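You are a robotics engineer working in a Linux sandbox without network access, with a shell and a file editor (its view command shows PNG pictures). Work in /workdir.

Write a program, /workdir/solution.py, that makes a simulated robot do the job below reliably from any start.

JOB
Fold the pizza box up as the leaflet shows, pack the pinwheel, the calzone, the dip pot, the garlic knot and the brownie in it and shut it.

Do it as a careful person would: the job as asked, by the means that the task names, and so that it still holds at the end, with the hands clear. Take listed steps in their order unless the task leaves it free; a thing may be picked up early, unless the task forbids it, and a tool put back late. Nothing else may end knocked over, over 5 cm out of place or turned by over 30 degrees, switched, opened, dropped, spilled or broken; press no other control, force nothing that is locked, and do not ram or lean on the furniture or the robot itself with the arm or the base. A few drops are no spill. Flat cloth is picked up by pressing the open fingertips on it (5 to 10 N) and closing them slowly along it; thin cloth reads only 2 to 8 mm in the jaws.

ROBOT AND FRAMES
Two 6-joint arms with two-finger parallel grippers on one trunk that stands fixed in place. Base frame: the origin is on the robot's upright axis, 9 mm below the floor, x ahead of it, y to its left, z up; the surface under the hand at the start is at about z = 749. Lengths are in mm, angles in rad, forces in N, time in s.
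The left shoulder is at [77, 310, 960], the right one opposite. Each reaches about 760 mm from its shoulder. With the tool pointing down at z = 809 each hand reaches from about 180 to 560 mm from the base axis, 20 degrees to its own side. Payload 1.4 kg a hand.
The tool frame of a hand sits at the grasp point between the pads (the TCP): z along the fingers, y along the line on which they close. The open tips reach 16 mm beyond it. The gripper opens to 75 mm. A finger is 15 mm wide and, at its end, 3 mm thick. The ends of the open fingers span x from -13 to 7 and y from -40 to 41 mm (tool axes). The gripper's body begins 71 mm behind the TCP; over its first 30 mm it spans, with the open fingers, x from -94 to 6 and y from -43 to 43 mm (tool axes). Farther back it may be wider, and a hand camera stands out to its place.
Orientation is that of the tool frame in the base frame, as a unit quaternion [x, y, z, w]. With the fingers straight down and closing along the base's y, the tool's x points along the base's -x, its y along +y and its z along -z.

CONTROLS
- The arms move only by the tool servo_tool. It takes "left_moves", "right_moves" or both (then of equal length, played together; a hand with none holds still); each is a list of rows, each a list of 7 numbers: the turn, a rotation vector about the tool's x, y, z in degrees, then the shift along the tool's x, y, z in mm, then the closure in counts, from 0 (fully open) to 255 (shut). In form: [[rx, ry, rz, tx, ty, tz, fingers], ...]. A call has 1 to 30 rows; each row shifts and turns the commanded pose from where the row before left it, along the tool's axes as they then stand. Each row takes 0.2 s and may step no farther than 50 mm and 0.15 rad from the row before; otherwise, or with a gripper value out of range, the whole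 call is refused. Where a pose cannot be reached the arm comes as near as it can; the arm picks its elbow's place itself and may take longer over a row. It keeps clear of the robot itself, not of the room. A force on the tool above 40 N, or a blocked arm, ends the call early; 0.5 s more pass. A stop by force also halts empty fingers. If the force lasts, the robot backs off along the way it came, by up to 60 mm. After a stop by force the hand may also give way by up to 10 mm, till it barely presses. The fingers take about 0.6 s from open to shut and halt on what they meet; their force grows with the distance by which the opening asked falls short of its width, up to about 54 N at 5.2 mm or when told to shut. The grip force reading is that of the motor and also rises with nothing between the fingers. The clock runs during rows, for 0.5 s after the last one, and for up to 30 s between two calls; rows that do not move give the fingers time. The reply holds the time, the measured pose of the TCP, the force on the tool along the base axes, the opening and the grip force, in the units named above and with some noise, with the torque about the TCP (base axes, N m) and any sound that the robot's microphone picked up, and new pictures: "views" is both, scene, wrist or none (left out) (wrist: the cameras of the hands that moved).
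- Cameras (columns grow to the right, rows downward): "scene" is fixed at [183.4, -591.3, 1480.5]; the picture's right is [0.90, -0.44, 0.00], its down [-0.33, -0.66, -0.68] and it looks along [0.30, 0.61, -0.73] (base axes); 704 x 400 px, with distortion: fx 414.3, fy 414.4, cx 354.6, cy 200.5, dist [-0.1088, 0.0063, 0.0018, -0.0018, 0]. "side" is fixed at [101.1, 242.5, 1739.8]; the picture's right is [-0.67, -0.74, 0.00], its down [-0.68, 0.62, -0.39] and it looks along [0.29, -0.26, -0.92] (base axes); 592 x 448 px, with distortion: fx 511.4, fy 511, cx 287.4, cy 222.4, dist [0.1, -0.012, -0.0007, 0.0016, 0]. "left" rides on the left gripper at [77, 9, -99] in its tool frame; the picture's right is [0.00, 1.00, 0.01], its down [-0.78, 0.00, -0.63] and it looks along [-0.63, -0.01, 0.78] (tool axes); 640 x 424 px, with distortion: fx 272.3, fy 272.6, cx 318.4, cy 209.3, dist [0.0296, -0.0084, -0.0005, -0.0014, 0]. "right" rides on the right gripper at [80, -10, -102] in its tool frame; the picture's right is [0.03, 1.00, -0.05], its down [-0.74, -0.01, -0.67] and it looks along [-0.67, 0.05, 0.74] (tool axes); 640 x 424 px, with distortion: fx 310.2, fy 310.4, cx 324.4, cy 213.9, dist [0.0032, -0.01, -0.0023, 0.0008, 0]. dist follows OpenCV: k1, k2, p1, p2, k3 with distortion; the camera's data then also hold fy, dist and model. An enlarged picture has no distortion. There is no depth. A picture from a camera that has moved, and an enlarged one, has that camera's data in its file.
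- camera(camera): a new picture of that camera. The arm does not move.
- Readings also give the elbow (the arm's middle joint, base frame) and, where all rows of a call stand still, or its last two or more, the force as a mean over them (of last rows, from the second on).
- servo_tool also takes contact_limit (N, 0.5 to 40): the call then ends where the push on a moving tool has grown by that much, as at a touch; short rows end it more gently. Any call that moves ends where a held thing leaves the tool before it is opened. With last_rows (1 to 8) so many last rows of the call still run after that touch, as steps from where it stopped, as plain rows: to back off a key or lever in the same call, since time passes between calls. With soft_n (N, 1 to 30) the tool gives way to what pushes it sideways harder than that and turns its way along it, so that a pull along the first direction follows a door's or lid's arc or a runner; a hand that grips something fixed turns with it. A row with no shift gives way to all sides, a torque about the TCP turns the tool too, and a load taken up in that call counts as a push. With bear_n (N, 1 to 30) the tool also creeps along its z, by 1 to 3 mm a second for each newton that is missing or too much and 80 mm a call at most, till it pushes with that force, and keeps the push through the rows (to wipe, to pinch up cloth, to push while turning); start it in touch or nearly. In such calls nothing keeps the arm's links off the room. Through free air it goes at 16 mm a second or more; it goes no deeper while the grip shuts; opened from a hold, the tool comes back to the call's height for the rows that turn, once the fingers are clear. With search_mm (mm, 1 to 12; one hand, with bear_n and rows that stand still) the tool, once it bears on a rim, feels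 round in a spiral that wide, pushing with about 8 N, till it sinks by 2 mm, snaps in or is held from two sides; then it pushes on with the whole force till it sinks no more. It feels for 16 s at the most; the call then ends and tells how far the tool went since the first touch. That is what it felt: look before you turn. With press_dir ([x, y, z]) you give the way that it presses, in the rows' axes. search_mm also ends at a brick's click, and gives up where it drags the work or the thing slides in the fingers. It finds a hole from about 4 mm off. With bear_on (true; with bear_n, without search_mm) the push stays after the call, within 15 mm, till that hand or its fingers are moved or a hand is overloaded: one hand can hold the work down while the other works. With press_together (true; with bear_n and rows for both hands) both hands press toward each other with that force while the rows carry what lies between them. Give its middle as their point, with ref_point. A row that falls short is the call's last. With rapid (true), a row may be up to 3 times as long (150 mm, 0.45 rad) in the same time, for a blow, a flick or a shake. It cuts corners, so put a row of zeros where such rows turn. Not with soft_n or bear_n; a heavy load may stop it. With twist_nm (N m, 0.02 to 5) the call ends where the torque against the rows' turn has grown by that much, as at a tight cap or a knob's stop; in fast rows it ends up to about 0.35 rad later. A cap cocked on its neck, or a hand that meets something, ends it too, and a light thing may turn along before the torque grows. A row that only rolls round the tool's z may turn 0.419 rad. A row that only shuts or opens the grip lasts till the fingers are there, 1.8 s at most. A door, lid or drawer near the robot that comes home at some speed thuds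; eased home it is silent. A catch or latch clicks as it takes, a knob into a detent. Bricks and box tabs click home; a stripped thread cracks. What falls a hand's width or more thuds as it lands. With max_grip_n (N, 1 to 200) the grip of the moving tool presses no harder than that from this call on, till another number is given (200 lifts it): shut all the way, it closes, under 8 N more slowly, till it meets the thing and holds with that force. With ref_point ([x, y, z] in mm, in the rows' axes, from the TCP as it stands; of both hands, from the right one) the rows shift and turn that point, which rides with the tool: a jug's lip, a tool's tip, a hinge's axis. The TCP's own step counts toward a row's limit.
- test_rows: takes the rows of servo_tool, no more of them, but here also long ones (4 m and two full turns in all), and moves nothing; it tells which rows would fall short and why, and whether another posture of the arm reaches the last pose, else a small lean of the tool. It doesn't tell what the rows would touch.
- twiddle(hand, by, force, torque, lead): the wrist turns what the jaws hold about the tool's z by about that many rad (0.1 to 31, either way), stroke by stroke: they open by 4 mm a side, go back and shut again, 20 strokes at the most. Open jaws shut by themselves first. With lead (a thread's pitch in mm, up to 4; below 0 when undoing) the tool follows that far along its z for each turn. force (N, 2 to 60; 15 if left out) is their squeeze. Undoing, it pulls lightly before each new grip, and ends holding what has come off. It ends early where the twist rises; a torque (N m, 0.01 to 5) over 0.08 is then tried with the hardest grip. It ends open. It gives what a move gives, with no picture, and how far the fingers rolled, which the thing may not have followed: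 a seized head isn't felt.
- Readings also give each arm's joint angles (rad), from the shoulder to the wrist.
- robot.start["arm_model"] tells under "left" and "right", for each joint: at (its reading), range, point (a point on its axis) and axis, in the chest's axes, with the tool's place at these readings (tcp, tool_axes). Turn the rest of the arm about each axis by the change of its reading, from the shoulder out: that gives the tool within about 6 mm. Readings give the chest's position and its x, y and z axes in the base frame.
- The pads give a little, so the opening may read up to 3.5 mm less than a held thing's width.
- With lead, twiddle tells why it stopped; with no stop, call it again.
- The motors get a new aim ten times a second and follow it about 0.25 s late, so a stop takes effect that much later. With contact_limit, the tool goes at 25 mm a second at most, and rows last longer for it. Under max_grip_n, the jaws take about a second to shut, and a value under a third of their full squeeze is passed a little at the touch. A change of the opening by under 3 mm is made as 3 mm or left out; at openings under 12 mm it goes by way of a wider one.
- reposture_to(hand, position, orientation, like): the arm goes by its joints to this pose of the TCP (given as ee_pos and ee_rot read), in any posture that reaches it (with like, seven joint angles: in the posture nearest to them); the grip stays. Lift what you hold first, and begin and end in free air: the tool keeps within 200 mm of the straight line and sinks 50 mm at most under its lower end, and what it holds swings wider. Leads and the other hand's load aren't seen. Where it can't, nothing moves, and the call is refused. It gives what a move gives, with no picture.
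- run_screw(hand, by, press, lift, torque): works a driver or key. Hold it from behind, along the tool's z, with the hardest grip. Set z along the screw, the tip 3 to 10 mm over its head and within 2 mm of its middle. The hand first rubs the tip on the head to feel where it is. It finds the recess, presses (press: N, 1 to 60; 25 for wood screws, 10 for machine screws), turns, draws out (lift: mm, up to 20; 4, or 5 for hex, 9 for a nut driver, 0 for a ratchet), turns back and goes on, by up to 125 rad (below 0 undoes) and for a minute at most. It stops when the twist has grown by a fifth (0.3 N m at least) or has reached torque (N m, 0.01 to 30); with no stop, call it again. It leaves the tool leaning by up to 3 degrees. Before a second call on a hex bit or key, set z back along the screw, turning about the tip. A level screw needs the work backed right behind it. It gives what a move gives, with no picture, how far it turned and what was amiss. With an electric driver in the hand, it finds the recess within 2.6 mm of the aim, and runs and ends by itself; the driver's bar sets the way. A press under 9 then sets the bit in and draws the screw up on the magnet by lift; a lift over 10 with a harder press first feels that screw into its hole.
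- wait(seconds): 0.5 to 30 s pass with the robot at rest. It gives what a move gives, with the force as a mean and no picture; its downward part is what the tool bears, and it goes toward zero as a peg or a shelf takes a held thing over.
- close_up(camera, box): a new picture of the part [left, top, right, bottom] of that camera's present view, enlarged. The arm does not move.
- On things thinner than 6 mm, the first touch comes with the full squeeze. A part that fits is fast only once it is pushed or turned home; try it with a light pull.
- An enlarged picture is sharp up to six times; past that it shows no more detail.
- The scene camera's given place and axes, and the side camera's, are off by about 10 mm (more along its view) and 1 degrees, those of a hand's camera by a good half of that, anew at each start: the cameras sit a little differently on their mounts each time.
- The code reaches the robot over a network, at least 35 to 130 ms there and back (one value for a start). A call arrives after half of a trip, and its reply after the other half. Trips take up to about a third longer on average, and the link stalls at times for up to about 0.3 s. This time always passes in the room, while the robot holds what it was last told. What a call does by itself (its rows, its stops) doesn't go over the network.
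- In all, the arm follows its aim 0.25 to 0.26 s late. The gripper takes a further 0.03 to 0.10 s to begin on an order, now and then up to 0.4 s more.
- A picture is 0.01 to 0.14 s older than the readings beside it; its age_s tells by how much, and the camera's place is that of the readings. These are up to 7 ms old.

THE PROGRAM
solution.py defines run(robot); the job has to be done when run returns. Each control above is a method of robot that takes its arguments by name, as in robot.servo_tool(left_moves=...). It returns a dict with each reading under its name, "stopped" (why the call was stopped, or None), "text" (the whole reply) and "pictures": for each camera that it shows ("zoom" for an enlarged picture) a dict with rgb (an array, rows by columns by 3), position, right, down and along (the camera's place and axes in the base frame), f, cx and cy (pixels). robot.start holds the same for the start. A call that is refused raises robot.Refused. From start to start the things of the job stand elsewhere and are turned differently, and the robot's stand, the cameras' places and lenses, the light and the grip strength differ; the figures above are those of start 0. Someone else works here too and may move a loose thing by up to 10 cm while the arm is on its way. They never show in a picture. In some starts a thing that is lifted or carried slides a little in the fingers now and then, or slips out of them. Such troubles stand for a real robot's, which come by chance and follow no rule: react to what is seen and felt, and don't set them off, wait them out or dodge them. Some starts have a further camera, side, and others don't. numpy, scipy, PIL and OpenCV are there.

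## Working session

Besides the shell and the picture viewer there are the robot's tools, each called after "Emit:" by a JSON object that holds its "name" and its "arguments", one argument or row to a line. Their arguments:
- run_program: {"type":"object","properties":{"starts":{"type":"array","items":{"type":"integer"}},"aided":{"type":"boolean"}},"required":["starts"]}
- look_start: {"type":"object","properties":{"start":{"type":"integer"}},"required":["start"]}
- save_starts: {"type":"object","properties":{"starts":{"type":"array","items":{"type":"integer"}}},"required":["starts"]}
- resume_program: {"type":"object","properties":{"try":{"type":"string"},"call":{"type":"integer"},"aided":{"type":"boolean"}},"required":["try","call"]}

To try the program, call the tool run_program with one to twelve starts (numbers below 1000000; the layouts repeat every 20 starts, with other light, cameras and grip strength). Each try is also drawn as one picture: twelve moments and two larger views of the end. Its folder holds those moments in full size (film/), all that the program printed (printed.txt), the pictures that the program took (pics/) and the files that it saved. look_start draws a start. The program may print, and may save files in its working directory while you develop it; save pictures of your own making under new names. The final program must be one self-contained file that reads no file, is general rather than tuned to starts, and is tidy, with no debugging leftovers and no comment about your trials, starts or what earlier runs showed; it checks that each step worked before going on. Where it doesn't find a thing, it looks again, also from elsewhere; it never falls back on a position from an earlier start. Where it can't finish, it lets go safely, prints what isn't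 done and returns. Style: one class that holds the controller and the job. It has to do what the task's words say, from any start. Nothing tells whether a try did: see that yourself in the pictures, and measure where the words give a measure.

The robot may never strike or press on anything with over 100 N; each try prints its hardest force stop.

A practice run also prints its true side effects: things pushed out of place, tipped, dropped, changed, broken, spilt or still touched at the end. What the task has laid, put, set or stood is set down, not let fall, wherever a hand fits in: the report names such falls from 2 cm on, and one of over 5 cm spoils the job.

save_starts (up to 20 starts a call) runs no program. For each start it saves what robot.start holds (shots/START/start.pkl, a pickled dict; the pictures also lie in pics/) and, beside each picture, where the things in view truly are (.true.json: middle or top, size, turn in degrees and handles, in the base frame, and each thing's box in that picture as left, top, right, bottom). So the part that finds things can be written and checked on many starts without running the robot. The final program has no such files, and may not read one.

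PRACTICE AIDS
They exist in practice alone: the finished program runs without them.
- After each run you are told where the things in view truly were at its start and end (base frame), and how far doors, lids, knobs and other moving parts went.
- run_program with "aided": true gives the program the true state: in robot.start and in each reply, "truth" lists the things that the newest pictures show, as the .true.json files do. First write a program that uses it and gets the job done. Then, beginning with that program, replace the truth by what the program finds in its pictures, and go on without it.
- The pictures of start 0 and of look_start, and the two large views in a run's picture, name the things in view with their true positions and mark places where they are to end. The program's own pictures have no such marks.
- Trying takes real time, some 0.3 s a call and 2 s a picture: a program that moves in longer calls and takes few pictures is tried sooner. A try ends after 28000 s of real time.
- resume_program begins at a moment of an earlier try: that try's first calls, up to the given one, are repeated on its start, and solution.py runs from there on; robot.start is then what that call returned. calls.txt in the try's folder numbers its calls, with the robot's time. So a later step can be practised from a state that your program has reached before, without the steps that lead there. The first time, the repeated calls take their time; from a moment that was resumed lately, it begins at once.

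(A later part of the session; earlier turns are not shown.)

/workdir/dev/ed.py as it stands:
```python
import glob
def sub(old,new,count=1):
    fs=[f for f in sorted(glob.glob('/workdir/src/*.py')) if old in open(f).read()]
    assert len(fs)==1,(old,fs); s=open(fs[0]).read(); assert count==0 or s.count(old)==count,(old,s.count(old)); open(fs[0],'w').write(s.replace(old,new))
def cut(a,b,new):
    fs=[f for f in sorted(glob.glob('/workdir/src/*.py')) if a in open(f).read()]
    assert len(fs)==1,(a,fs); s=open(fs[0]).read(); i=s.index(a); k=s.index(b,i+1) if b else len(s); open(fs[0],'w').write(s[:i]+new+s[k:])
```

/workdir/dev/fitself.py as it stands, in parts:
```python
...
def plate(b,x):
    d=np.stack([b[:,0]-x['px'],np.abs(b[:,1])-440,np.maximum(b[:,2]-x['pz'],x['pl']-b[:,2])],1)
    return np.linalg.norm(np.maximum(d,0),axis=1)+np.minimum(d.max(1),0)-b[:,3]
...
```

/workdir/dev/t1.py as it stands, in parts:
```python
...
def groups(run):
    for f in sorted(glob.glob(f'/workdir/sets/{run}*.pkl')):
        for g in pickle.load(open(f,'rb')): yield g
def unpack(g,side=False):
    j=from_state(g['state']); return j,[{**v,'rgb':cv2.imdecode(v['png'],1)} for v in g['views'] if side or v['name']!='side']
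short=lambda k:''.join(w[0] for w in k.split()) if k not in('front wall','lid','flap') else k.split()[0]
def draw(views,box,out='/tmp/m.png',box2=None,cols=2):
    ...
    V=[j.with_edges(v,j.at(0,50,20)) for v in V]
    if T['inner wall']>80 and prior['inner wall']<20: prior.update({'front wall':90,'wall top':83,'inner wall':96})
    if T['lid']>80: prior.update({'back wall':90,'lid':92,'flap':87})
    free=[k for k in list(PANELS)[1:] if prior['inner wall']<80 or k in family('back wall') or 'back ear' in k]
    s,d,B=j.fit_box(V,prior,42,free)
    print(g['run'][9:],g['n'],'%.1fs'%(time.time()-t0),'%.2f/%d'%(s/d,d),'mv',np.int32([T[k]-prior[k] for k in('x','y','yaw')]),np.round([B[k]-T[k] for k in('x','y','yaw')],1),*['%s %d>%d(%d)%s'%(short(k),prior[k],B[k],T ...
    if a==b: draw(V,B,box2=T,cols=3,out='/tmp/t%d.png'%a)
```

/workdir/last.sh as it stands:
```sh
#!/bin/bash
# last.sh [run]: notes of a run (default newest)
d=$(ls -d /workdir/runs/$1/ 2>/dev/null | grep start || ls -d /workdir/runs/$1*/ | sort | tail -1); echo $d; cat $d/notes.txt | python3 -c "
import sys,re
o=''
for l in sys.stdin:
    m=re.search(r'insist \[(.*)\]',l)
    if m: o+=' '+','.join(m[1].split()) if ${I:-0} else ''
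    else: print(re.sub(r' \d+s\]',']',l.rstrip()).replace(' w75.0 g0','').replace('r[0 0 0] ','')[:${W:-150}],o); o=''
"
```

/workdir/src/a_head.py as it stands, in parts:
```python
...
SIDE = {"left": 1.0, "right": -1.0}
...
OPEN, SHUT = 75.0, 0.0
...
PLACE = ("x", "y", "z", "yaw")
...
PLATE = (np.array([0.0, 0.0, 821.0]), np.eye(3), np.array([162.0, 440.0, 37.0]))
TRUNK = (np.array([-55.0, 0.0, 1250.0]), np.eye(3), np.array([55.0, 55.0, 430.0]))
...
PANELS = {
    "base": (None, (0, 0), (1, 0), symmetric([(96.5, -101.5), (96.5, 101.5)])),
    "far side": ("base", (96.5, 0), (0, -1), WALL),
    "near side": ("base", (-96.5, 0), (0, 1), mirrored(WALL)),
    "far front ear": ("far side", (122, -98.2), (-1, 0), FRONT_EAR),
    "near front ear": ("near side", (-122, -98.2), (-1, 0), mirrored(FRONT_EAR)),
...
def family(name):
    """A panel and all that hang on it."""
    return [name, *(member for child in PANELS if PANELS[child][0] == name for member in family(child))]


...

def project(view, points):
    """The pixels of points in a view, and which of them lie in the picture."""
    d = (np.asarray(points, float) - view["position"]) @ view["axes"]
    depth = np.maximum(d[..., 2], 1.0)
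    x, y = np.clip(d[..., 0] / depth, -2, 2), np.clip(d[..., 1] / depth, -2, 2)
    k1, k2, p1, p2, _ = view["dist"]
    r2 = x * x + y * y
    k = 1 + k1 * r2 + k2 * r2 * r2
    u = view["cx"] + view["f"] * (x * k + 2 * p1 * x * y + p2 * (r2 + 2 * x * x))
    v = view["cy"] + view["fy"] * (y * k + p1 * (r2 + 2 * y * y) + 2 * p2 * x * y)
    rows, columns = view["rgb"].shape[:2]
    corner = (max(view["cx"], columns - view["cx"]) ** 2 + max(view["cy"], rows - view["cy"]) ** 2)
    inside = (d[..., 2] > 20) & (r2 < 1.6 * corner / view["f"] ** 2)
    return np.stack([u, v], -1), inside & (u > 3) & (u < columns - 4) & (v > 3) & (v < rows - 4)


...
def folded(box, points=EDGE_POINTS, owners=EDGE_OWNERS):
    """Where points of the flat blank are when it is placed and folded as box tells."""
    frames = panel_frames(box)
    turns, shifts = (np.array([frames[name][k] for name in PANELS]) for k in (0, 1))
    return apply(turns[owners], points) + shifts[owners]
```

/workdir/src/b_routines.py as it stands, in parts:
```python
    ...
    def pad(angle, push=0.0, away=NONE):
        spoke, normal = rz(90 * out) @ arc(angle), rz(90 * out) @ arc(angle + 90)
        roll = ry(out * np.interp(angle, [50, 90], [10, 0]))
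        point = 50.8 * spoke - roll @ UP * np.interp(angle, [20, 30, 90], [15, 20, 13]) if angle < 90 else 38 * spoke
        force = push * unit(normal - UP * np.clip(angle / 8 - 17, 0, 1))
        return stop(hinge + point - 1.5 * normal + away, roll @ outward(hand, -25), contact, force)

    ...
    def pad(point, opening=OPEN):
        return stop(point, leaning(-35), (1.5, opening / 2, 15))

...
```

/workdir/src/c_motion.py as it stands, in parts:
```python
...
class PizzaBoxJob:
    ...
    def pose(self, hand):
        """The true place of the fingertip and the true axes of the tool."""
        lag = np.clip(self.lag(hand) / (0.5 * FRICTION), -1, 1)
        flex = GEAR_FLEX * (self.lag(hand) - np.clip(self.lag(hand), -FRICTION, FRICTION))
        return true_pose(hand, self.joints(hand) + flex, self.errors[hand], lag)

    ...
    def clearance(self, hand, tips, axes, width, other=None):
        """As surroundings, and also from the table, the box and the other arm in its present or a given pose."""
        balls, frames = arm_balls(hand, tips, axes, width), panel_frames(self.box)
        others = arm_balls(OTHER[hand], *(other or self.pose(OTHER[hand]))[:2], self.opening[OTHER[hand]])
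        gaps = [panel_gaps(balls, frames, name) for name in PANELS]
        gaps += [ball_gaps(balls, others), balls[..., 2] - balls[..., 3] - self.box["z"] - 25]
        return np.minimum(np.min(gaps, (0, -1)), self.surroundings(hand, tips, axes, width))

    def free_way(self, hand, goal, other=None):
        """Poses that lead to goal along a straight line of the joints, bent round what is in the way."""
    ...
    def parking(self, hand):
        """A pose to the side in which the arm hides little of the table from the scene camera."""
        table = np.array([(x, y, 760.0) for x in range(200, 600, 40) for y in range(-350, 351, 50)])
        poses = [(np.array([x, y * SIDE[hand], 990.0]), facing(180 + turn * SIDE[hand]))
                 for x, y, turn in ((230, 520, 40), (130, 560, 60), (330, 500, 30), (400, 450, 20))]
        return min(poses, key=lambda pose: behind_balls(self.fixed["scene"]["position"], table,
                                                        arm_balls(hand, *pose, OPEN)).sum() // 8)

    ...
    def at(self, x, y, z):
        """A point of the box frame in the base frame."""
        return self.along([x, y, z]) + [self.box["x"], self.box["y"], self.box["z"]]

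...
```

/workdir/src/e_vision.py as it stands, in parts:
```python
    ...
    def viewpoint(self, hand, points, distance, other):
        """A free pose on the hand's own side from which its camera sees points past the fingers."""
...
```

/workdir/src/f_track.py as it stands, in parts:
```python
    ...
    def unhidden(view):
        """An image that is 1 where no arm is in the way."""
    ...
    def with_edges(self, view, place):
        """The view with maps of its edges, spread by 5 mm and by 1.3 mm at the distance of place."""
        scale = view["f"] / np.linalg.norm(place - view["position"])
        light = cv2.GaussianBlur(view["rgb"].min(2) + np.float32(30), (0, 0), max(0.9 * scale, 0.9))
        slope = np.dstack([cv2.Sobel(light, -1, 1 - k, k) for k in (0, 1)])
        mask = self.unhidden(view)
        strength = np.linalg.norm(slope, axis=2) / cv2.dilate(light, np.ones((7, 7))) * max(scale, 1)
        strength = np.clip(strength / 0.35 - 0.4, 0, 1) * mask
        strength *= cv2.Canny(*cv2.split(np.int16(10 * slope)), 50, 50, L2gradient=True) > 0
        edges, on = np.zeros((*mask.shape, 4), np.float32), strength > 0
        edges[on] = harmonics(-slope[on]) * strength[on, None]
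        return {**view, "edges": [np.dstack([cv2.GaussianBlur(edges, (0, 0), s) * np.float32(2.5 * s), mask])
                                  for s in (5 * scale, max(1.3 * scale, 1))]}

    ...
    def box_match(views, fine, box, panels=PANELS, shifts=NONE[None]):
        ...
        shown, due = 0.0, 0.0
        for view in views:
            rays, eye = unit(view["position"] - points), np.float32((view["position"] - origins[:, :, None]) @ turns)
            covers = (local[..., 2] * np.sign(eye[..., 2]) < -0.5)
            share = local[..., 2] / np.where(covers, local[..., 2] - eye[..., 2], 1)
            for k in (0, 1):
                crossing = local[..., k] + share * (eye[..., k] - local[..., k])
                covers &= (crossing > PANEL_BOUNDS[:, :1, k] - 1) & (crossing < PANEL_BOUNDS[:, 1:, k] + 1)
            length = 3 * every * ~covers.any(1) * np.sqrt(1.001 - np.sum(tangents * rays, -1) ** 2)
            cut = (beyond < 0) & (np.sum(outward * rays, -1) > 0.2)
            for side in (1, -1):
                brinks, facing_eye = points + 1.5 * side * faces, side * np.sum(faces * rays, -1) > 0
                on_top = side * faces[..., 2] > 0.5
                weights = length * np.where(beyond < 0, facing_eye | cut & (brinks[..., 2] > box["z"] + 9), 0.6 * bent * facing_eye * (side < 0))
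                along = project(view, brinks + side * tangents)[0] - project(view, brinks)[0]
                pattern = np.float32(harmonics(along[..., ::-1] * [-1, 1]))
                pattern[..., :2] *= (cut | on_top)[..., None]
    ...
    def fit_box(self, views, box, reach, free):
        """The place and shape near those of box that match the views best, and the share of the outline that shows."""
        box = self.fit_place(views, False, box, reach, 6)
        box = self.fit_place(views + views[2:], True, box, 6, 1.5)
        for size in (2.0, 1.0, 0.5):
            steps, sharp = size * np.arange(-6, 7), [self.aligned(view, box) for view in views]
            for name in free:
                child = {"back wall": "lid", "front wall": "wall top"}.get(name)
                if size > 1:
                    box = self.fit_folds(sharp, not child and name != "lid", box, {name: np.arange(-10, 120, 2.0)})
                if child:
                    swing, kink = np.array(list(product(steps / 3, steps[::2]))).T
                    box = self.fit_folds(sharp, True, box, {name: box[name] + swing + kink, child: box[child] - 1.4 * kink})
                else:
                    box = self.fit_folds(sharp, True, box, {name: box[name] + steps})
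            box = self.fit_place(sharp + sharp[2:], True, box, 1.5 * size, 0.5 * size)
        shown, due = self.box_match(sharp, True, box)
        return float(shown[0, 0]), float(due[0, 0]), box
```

View /tmp/m.png

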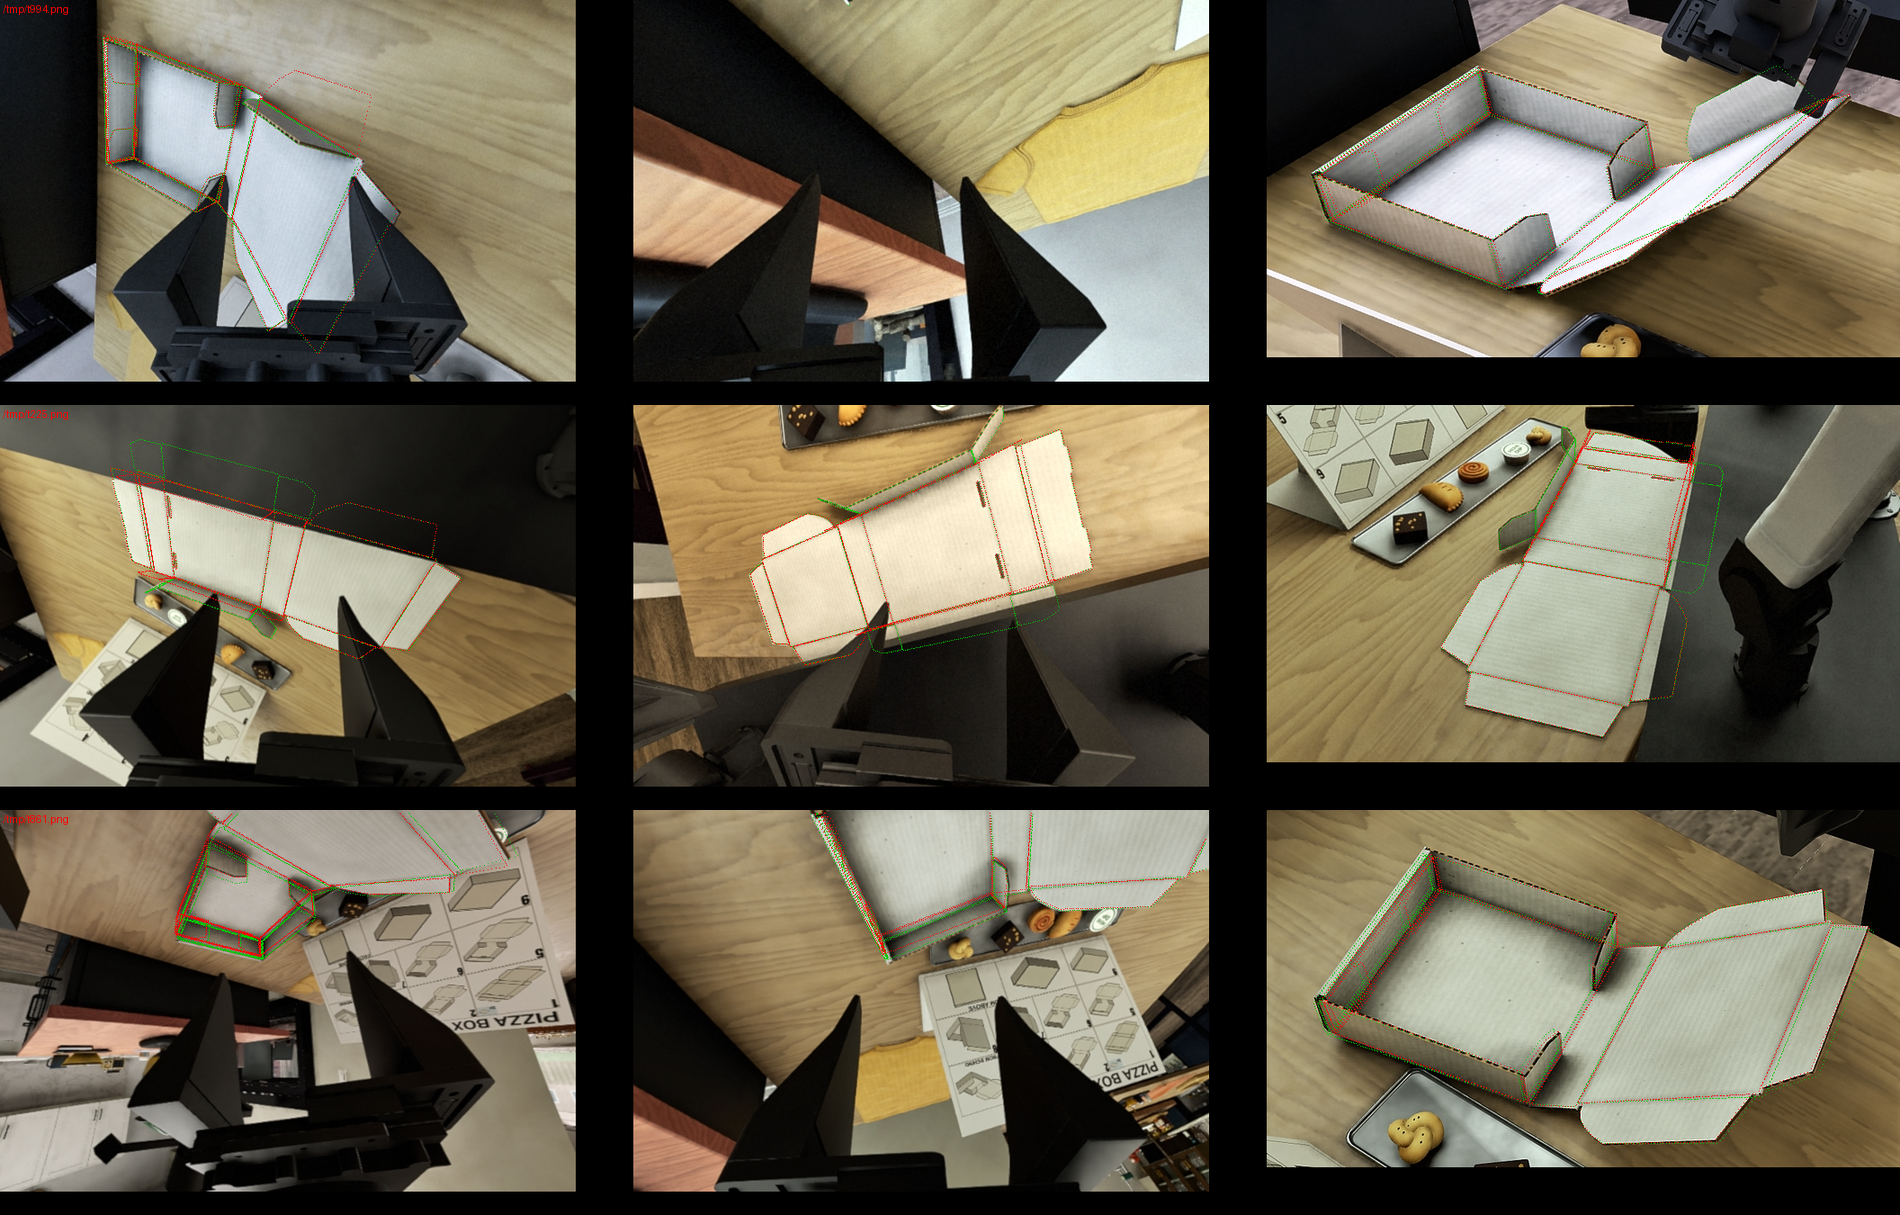

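```bash
cd /workdir && export OMP_NUM_THREADS=1; cat > /tmp/v.py <<'EOF'
exec(open('/workdir/dev/t1.py').read().split("if __name__")[0])
for g in groups('059_start3'):
  if g['n'] in (994,1054):
    j,V=unpack(g); j.blocks['trunk']=TRUNK; pts=folded(j.box)[::12]
    print({h:np.int32(j.pose(h)[0]) for h in SIDE},[round(j.box[k]) for k in PLACE])
    for k in range(4):
        r=j.viewpoint('right',pts,370,j.parking('left')); l=j.viewpoint('left',pts,370,r)
        o=[]
        for h,p,ot in(('right',r,l),('left',l,r)):
            try: j.free_way(h,p); o.append('ok')
            except Trouble as t: o.append(str(t))
            o.append(round(float(j.clearance(h,p[0][None],p[1][None],OPEN,ot)[0])))
        print(np.int32(r[0]),np.int32(l[0]),o)
EOF
python3 /tmp/v.py; W=150 ./last.sh 059_start3 | grep -n "^\[9[89]" ; grep -n "" runs/059_start3/calls.txt | sed -n 1030,1040p | cut -c1-150
```

```text
{'left': array([ 337, -142,  928], dtype=int32), 'right': array([ 515, -515,  964], dtype=int32)} [394, -416, 733, -3]
[ 385 -480 1051] [ 452 -239  981] ['ok', 82, 'ok', 68]
[ 395 -460 1020] [ 437 -219 1007] ['ok', 68, 'ok', 97]
[ 322 -399 1068] [ 403 -217 1009] ['ok', 97, 'ok', 97]
[ 356 -502 1022] [ 443 -200 1006] ['ok', 97, 'ok', 97]
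{'left': array([ 287, -160,  941], dtype=int32), 'right': array([ 491, -554,  979], dtype=int32)} [398, -390, 733, 10]
[ 302 -433 1026] [ 341 -185  999] ['ok', 97, 'ok', 84]
[ 403 -435 1057] [ 355 -136  977] ['ok', 87, 'ok', 90]
[ 293 -534  988] [ 275 -167  952] ['ok', 51, 'ok', 65]
[ 261 -437 1032] [ 305 -141  959] ['ok', 97, 'ok', 62]
8:[99] tray [560.  -41.9 733.4] -6.00 [ 48. 206.  30.] leaflet 29.0 
9:[99] MARK cal 
10:[99] first far side 0.00 0 
11:[99] margins [14.2, 11.3] 
248:[983] L [-68 264 123] e[-1 -1 1] r[0 -2 -1] w2.1 g51 | nw=154 flap=-15 Y=-418 
249:[985] L [-93 255 135] e[0 1 -1] r[0 1 1] w2.1 g51 | nw=90 flap=-4 
250:[987] L [-95 306 195] e[-2 -2 0] w44.5 g0 | nw=89 X=390 
251:[989] R [1 -99 24] e[1 -1 2] r[-1 0 0] w8.6 g51 | iw=99 X=392 
252:[991] R [4 -98 94] e[4 0 -3] r[0 -1 0] w39.5 g0 | iw=98 
253:[997] seen | 
254:[997] MARK near wing 
255:[997] first far wing 0.10 157 
256:[997] margins [-36.2, -36.2, -63.3] 
257:[997] move [ 398.  -419.5  733.4   -3.3] by [-2.1 29.7  0.  13. ] 22.6 [54.2] 
1030:1030 1014.2 s test_rows
1031:1031 1016.3 s servo_tool
1032:1032 1016.4 s test_rows
1033:1033 1018.2 s servo_tool
1034:1034 1018.2 s test_rows
1035:1035 1019.0 s servo_tool
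1036:1036 1019.0 s test_rows
1037:1037 1021.2 s servo_tool
1038:1038 1021.3 s test_rows
1039:1039 1023.0 s servo_tool
1040:1040 1023.1 s test_rows
```

```bash
cd /workdir && export OMP_NUM_THREADS=1; cat > /tmp/e.py <<'EOF'
exec(open('/workdir/dev/ed.py').read())
sub('''        light = cv2.GaussianBlur(view["rgb"].min(2) + np.float32(30), (0, 0), max(0.9 * scale, 0.9))
''','''        flutes = cv2.getStructuringElement(cv2.MORPH_ELLIPSE, (2 * int(2.3 * scale + 0.5) + 1,) * 2)
        light = cv2.morphologyEx(view["rgb"].min(2) + np.float32(30), cv2.MORPH_OPEN, flutes)
        light = cv2.GaussianBlur(light, (0, 0), max(0.9 * scale, 0.9))
''')
sub('''            length = 3 * every * ~covers.any(1) * np.sqrt(''','''            length = 3 * every * ~(covers.any(1) | behind_plate(view["position"], points)) * np.sqrt(''')
sub('''def project(view, points):''','''def behind_plate(eye, points):
    """Which points are hidden from an eye above by the robot's plate."""
    front, _, top = PLATE[0] + PLATE[2]
    shares = [np.clip((z - points[..., 2]) / (eye[2] - points[..., 2]), 0, 1) for z in (top, top - 2 * PLATE[2][2])]
    return (np.min(points[..., 0] + (eye[0] - points[..., 0]) * np.array(shares), 0) < front + 3) & (points[..., 2] < top)


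def project(view, points):''')
EOF
python3 /tmp/e.py; cat > /tmp/v.py <<'EOF'
exec(open('/workdir/dev/t1.py').read().split("if __name__")[0])
rows=[]
for run,n in (('059_start12',225),('059_start3',1116)):
  for g in groups(run):
    if g['n']==n:
        j,V=unpack(g); ims=[]
        for v in V:
            e=j.with_edges(v,j.at(0,50,20))['edges'][1]; im=np.zeros((424,704,3),np.uint8)
            hsv=np.dstack([np.degrees(np.arctan2(e[...,3],e[...,2]))%360/2,np.clip(np.hypot(e[...,2],e[...,3]),0,1)*255,120+135*e[...,4]]).astype(np.uint8)
            r=cv2.cvtColor(hsv,cv2.COLOR_HSV2BGR)[:424]; im[:r.shape[0],:r.shape[1]]=r; ims.append(im)
        rows.append(np.hstack(ims))
cv2.imwrite('/tmp/m.png',np.vstack(rows))
EOF
python3 /tmp/v.py
```

```text
(no output)
```

View /tmp/m.png

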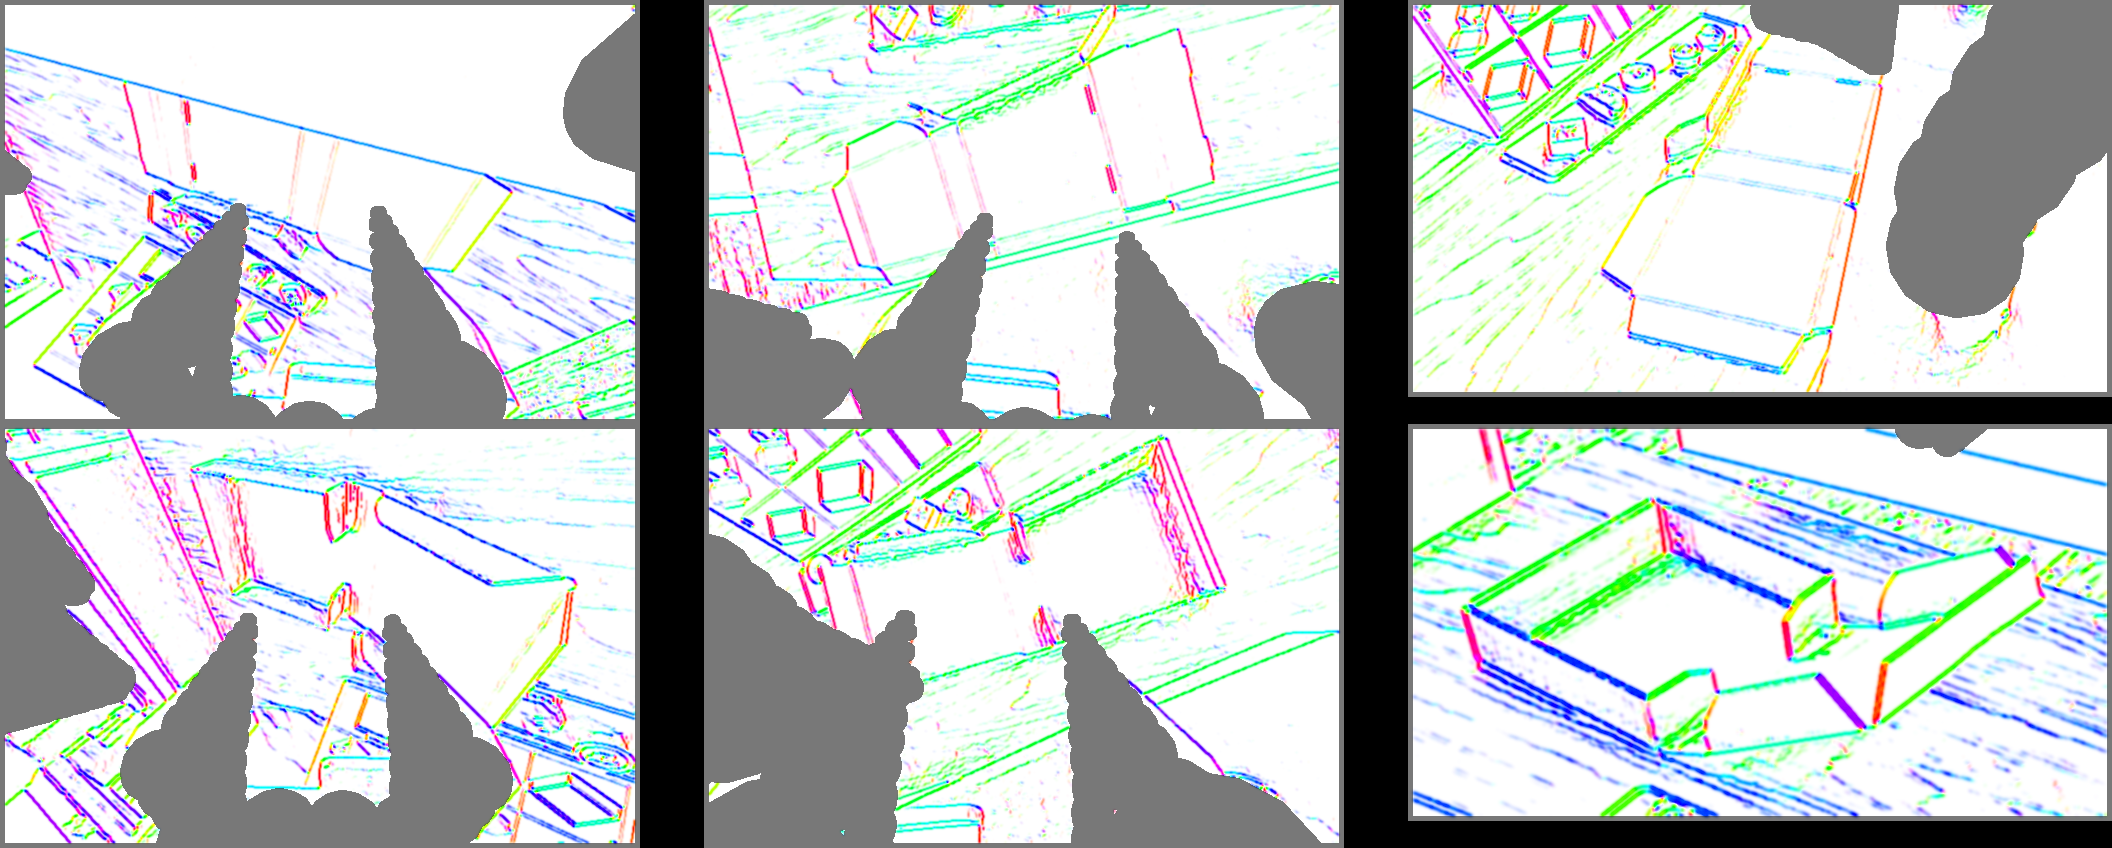

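```bash
cd /workdir && export OMP_NUM_THREADS=1; cat > /tmp/e.py <<'EOF'
exec(open('/workdir/dev/ed.py').read())
sub('''        mask = self.unhidden(view)
''','''        slope -= P.get('hp',1)*cv2.GaussianBlur(slope, (0, 0), 4 * max(scale, 1))
        mask = self.unhidden(view)
''')
sub("np.clip(strength / 0.35 - 0.4, 0, 1)","np.clip((strength - P.get('lo',.2)) / P.get('w',.5), 0, 1)")
sub("int(2.3 * scale + 0.5)","int(P.get('op',2.3) * scale + 0.5)")
sub('''not child and name != "lid", box''','''not child and name != "lid" and P.get('gf',1), box''')
EOF
python3 /tmp/e.py; cat > dev/t3.py <<'EOF'
"""t3.py 'RUN' 'dict params' [v]: error summary of offline box tracking"""
exec(open('/workdir/dev/t1.py').read().split("if __name__")[0]); from multiprocessing import Pool
def one(g):
    j,V=unpack(g); T=g['true']; prior=dict(j.box)
    V=[j.with_edges(v,j.at(0,50,20)) for v in V]
    if T['inner wall']>80 and prior['inner wall']<20: prior.update({'front wall':90,'wall top':81,'inner wall':98,**{k:89 for k in PANELS if 'front ear' in k or 'side' in k}})
    elif T['inner wall']>30 and prior['inner wall']<20: prior.update({'front wall':50,'wall top':50,'inner wall':60})
    if T['lid']>80: prior.update({'back wall':90,'lid':92,'flap':87})
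    free=[k for k in list(PANELS)[1:] if prior['inner wall']<80 or k in family('back wall') or 'back ear' in k] if T['lid']<80 else ['back wall','lid']
    s,d,B=j.fit_box(V,prior,42,free)
    e={k:B[k]-T[k] for k in free if k in g['fresh'] and k!='wall top'}
    return g['run'][2:].replace('_start','/'),g['n'],s/d,d,[B[k]-T[k] for k in('x','y','yaw')],e,['%s %d>%d(%d)'%(short(k),prior[k],B[k],T[k]) for k in e if abs(e[k])>5]
G=[g for g in groups(sys.argv[1]) if len(g['views'])>2 and g['views'][2]['zoom']]
G=[g for g,p in zip(G,[None]+G) if not(p and p['run']==g['run'] and g['n']-p['n']<10)]
for ps in sys.argv[2:]:
    P=eval('dict(%s)'%ps)
    with Pool(2) as p: R=p.map(one,G,4)
    E=np.abs([x for r in R for x in r[5].values()]); X=np.array([r[4] for r in R])
    print(ps,'n',len(R),'>5:',(E>5).sum(),'>12:',(E>12).sum(),'mean %.2f'%np.minimum(E,5).mean(),'pos',X.mean(0),X.std(0),'share',np.percentile([r[2] for r in R],[0,10,50]),flush=True)
    if P.get('v'):
        for r in R:
            if r[6] or np.abs(r[4]).max()>4: print('  ',r[0],r[1],'%.2f/%d'%r[2:4],np.round(r[4],1),*r[6])
EOF
time python3 dev/t3.py 059 "v=1" "op=0" "hp=0,lo=.3" "gf=0"
```

```text
v=1 n 176 >5: 20 >12: 11 mean 0.78 pos [-0.6   0.43  0.01] [1.11 0.61 0.13] share [0.42 0.54 0.64]
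   9/11 366 0.65/6400 [-0.5 -0.2 -0.1] nfe 0>-1(-28) nbe 0>0(-28)
   9/11 861 0.43/5066 [-4.6  0.9 -0.7]
   9/11 894 0.42/5262 [-5.   0.2 -0.9] nw 0>82(89)
   9/12 225 0.64/4087 [-0.3  0.   0. ] nfe 0>6(0)
   9/12 381 0.67/6078 [-2.9  0.6 -0.1] ffe -37>-3(-37)
   9/12 555 0.65/5823 [-4.2  0.1  0. ]
   9/12 733 0.52/5920 [-4.   1.2  0.1]
   9/13 376 0.57/5832 [ 0.3 -0.   0. ] fbe 0>-14(-22)
   9/15 154 0.76/4854 [-0.  -0.5  0. ] nfe 0>9(0)
   9/15 215 0.61/4887 [-0.7 -0.8 -0.1] ffe 0>-5(-27)
   9/15 395 0.55/5493 [-0.9 -0.6  0.1] nfe 0>-1(-36) nbe 0>-3(-36)
   9/15 772 0.58/6008 [-1.3 -0.3  0. ] iw 60>60(65)
   9/19 340 0.74/4696 [0.6 0.5 0.1] ns 0>-6(0)
   9/19 582 0.63/5505 [ 0.3 -0.1 -0.1] nfe -1>-1(-37) nbe -1>1(-37)
   9/19 1489 0.50/5552 [-0.1  1.4  0.1] lid 9>16(9)
   9/3 1116 0.47/6050 [-1.   2.1 -0.1] lid 7>14(8) flap -7>43(56)
   9/6 324 0.70/5679 [ 0.3  0.3 -0.1] nw 0>6(0)
   9/6 463 0.59/5271 [-0.9  0.8  0. ] nfe -4>93(-38) nbe -4>4(-38)
op=0 n 176 >5: 22 >12: 11 mean 0.79 pos [-0.56  0.44  0.01] [1.1  0.66 0.15] share [0.37 0.51 0.62]
hp=0,lo=.3 n 176 >5: 23 >12: 13 mean 0.76 pos [-0.56  0.43  0.01] [1.13 0.61 0.2 ] share [0.35 0.5  0.62]
gf=0 n 176 >5: 29 >12: 19 mean 0.81 pos [-0.59  0.44  0.01] [1.09 0.61 0.14] share [0.42 0.54 0.64]
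real	8m30.702s
user	15m49.598s
sys	0m48.143s
```

```bash
cd /workdir && export OMP_NUM_THREADS=1; cat > /tmp/e.py <<'EOF'
exec(open('/workdir/dev/ed.py').read())
sub("P.get('hp',1)*","")
sub("np.clip((strength - P.get('lo',.2)) / P.get('w',.5), 0, 1)","np.clip(2 * strength - 0.4, 0, 1)")
sub("P.get('op',2.3)","2.3")
sub(" and P.get('gf',1)","")
EOF
python3 /tmp/e.py; cat > /tmp/v.py <<'EOF'
exec(open('/workdir/dev/t1.py').read().split("if __name__")[0])
rows=[]; G=list(groups('059')); done=set()
for g,p in zip(G[1:],G):
    if len(g['views'])>2 and g['views'][2]['zoom'] and len(p['views'])>2 and p['views'][2]['zoom'] and g['n']-p['n']<12 and g['run']==p['run'] and g['run'] not in done and g['true']['flap']>40 and g['n']>[h for h in G if h['run']==g['run'] and h['true']['flap']>40][0]['n']+10:
        done.add(g['run']); j,V=unpack(g); m,a,h=j.blocks['tray']
        grid=m+np.moveaxis(np.mgrid[-70:70:.7,-230:230:.7,20:21],0,-1)[:,:,0]@a.T; ims=[]
        for v in V:
            px=np.float32(project(v,grid)[0]); ims.append(cv2.remap(v['rgb'],px,None,cv2.INTER_CUBIC))
        rows.append(np.hstack(ims)); print(g['run'],g['n'],{k[:3]:np.round(f[3:],2).tolist() for k,f in g['food'].items()}, np.degrees(np.arctan2(a[1,0],a[0,0])))
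sp=[]
for g in G:
    if len(g['views'])==1 and g['views'][0]['name'] in SIDE and g['run'][9:] in('11','19'): sp.append(cv2.resize(unpack(g)[1][0]['rgb'],(394,261),interpolation=cv2.INTER_AREA))
W=rows[0].shape[1]
for k in (0,1,2): r=np.hstack([sp[i] for i in range(k,15,3)]); rows.append(np.pad(r,((0,0),(0,W-r.shape[1]),(0,0))))
cv2.imwrite('/tmp/m.png',np.vstack(rows)[:,:,::-1])
EOF
python3 /tmp/v.py
```

```text
059_start10 1045 {'pin': [122.0, 0.96], 'cal': [-120.0, 1.07], 'dip': [39.0, 0.92], 'gar': [134.0, 0.93], 'bro': [-59.0, 0.96]} 8.0
059_start11 1028 {'pin': [-142.0, 0.94], 'cal': [-26.0, 1.07], 'dip': [-131.0, 1.02], 'gar': [0.0, 1.07], 'bro': [32.0, 1.03]} -11.0
059_start13 995 {'pin': [-138.0, 0.92], 'cal': [164.0, 0.97], 'dip': [-101.0, 1.06], 'gar': [-48.0, 0.95], 'bro': [170.0, 1.0]} 14.999999999999998
059_start19 1251 {'pin': [123.0, 1.04], 'cal': [-42.0, 0.97], 'dip': [-71.0, 1.06], 'gar': [-92.0, 1.0], 'bro': [98.0, 1.05]} 3.0000000000000004
059_start3 1134 {'pin': [20.0, 1.02], 'cal': [27.0, 1.04], 'dip': [-81.0, 0.98], 'gar': [154.0, 1.07], 'bro': [123.0, 0.98]} -6.000000000000001
```

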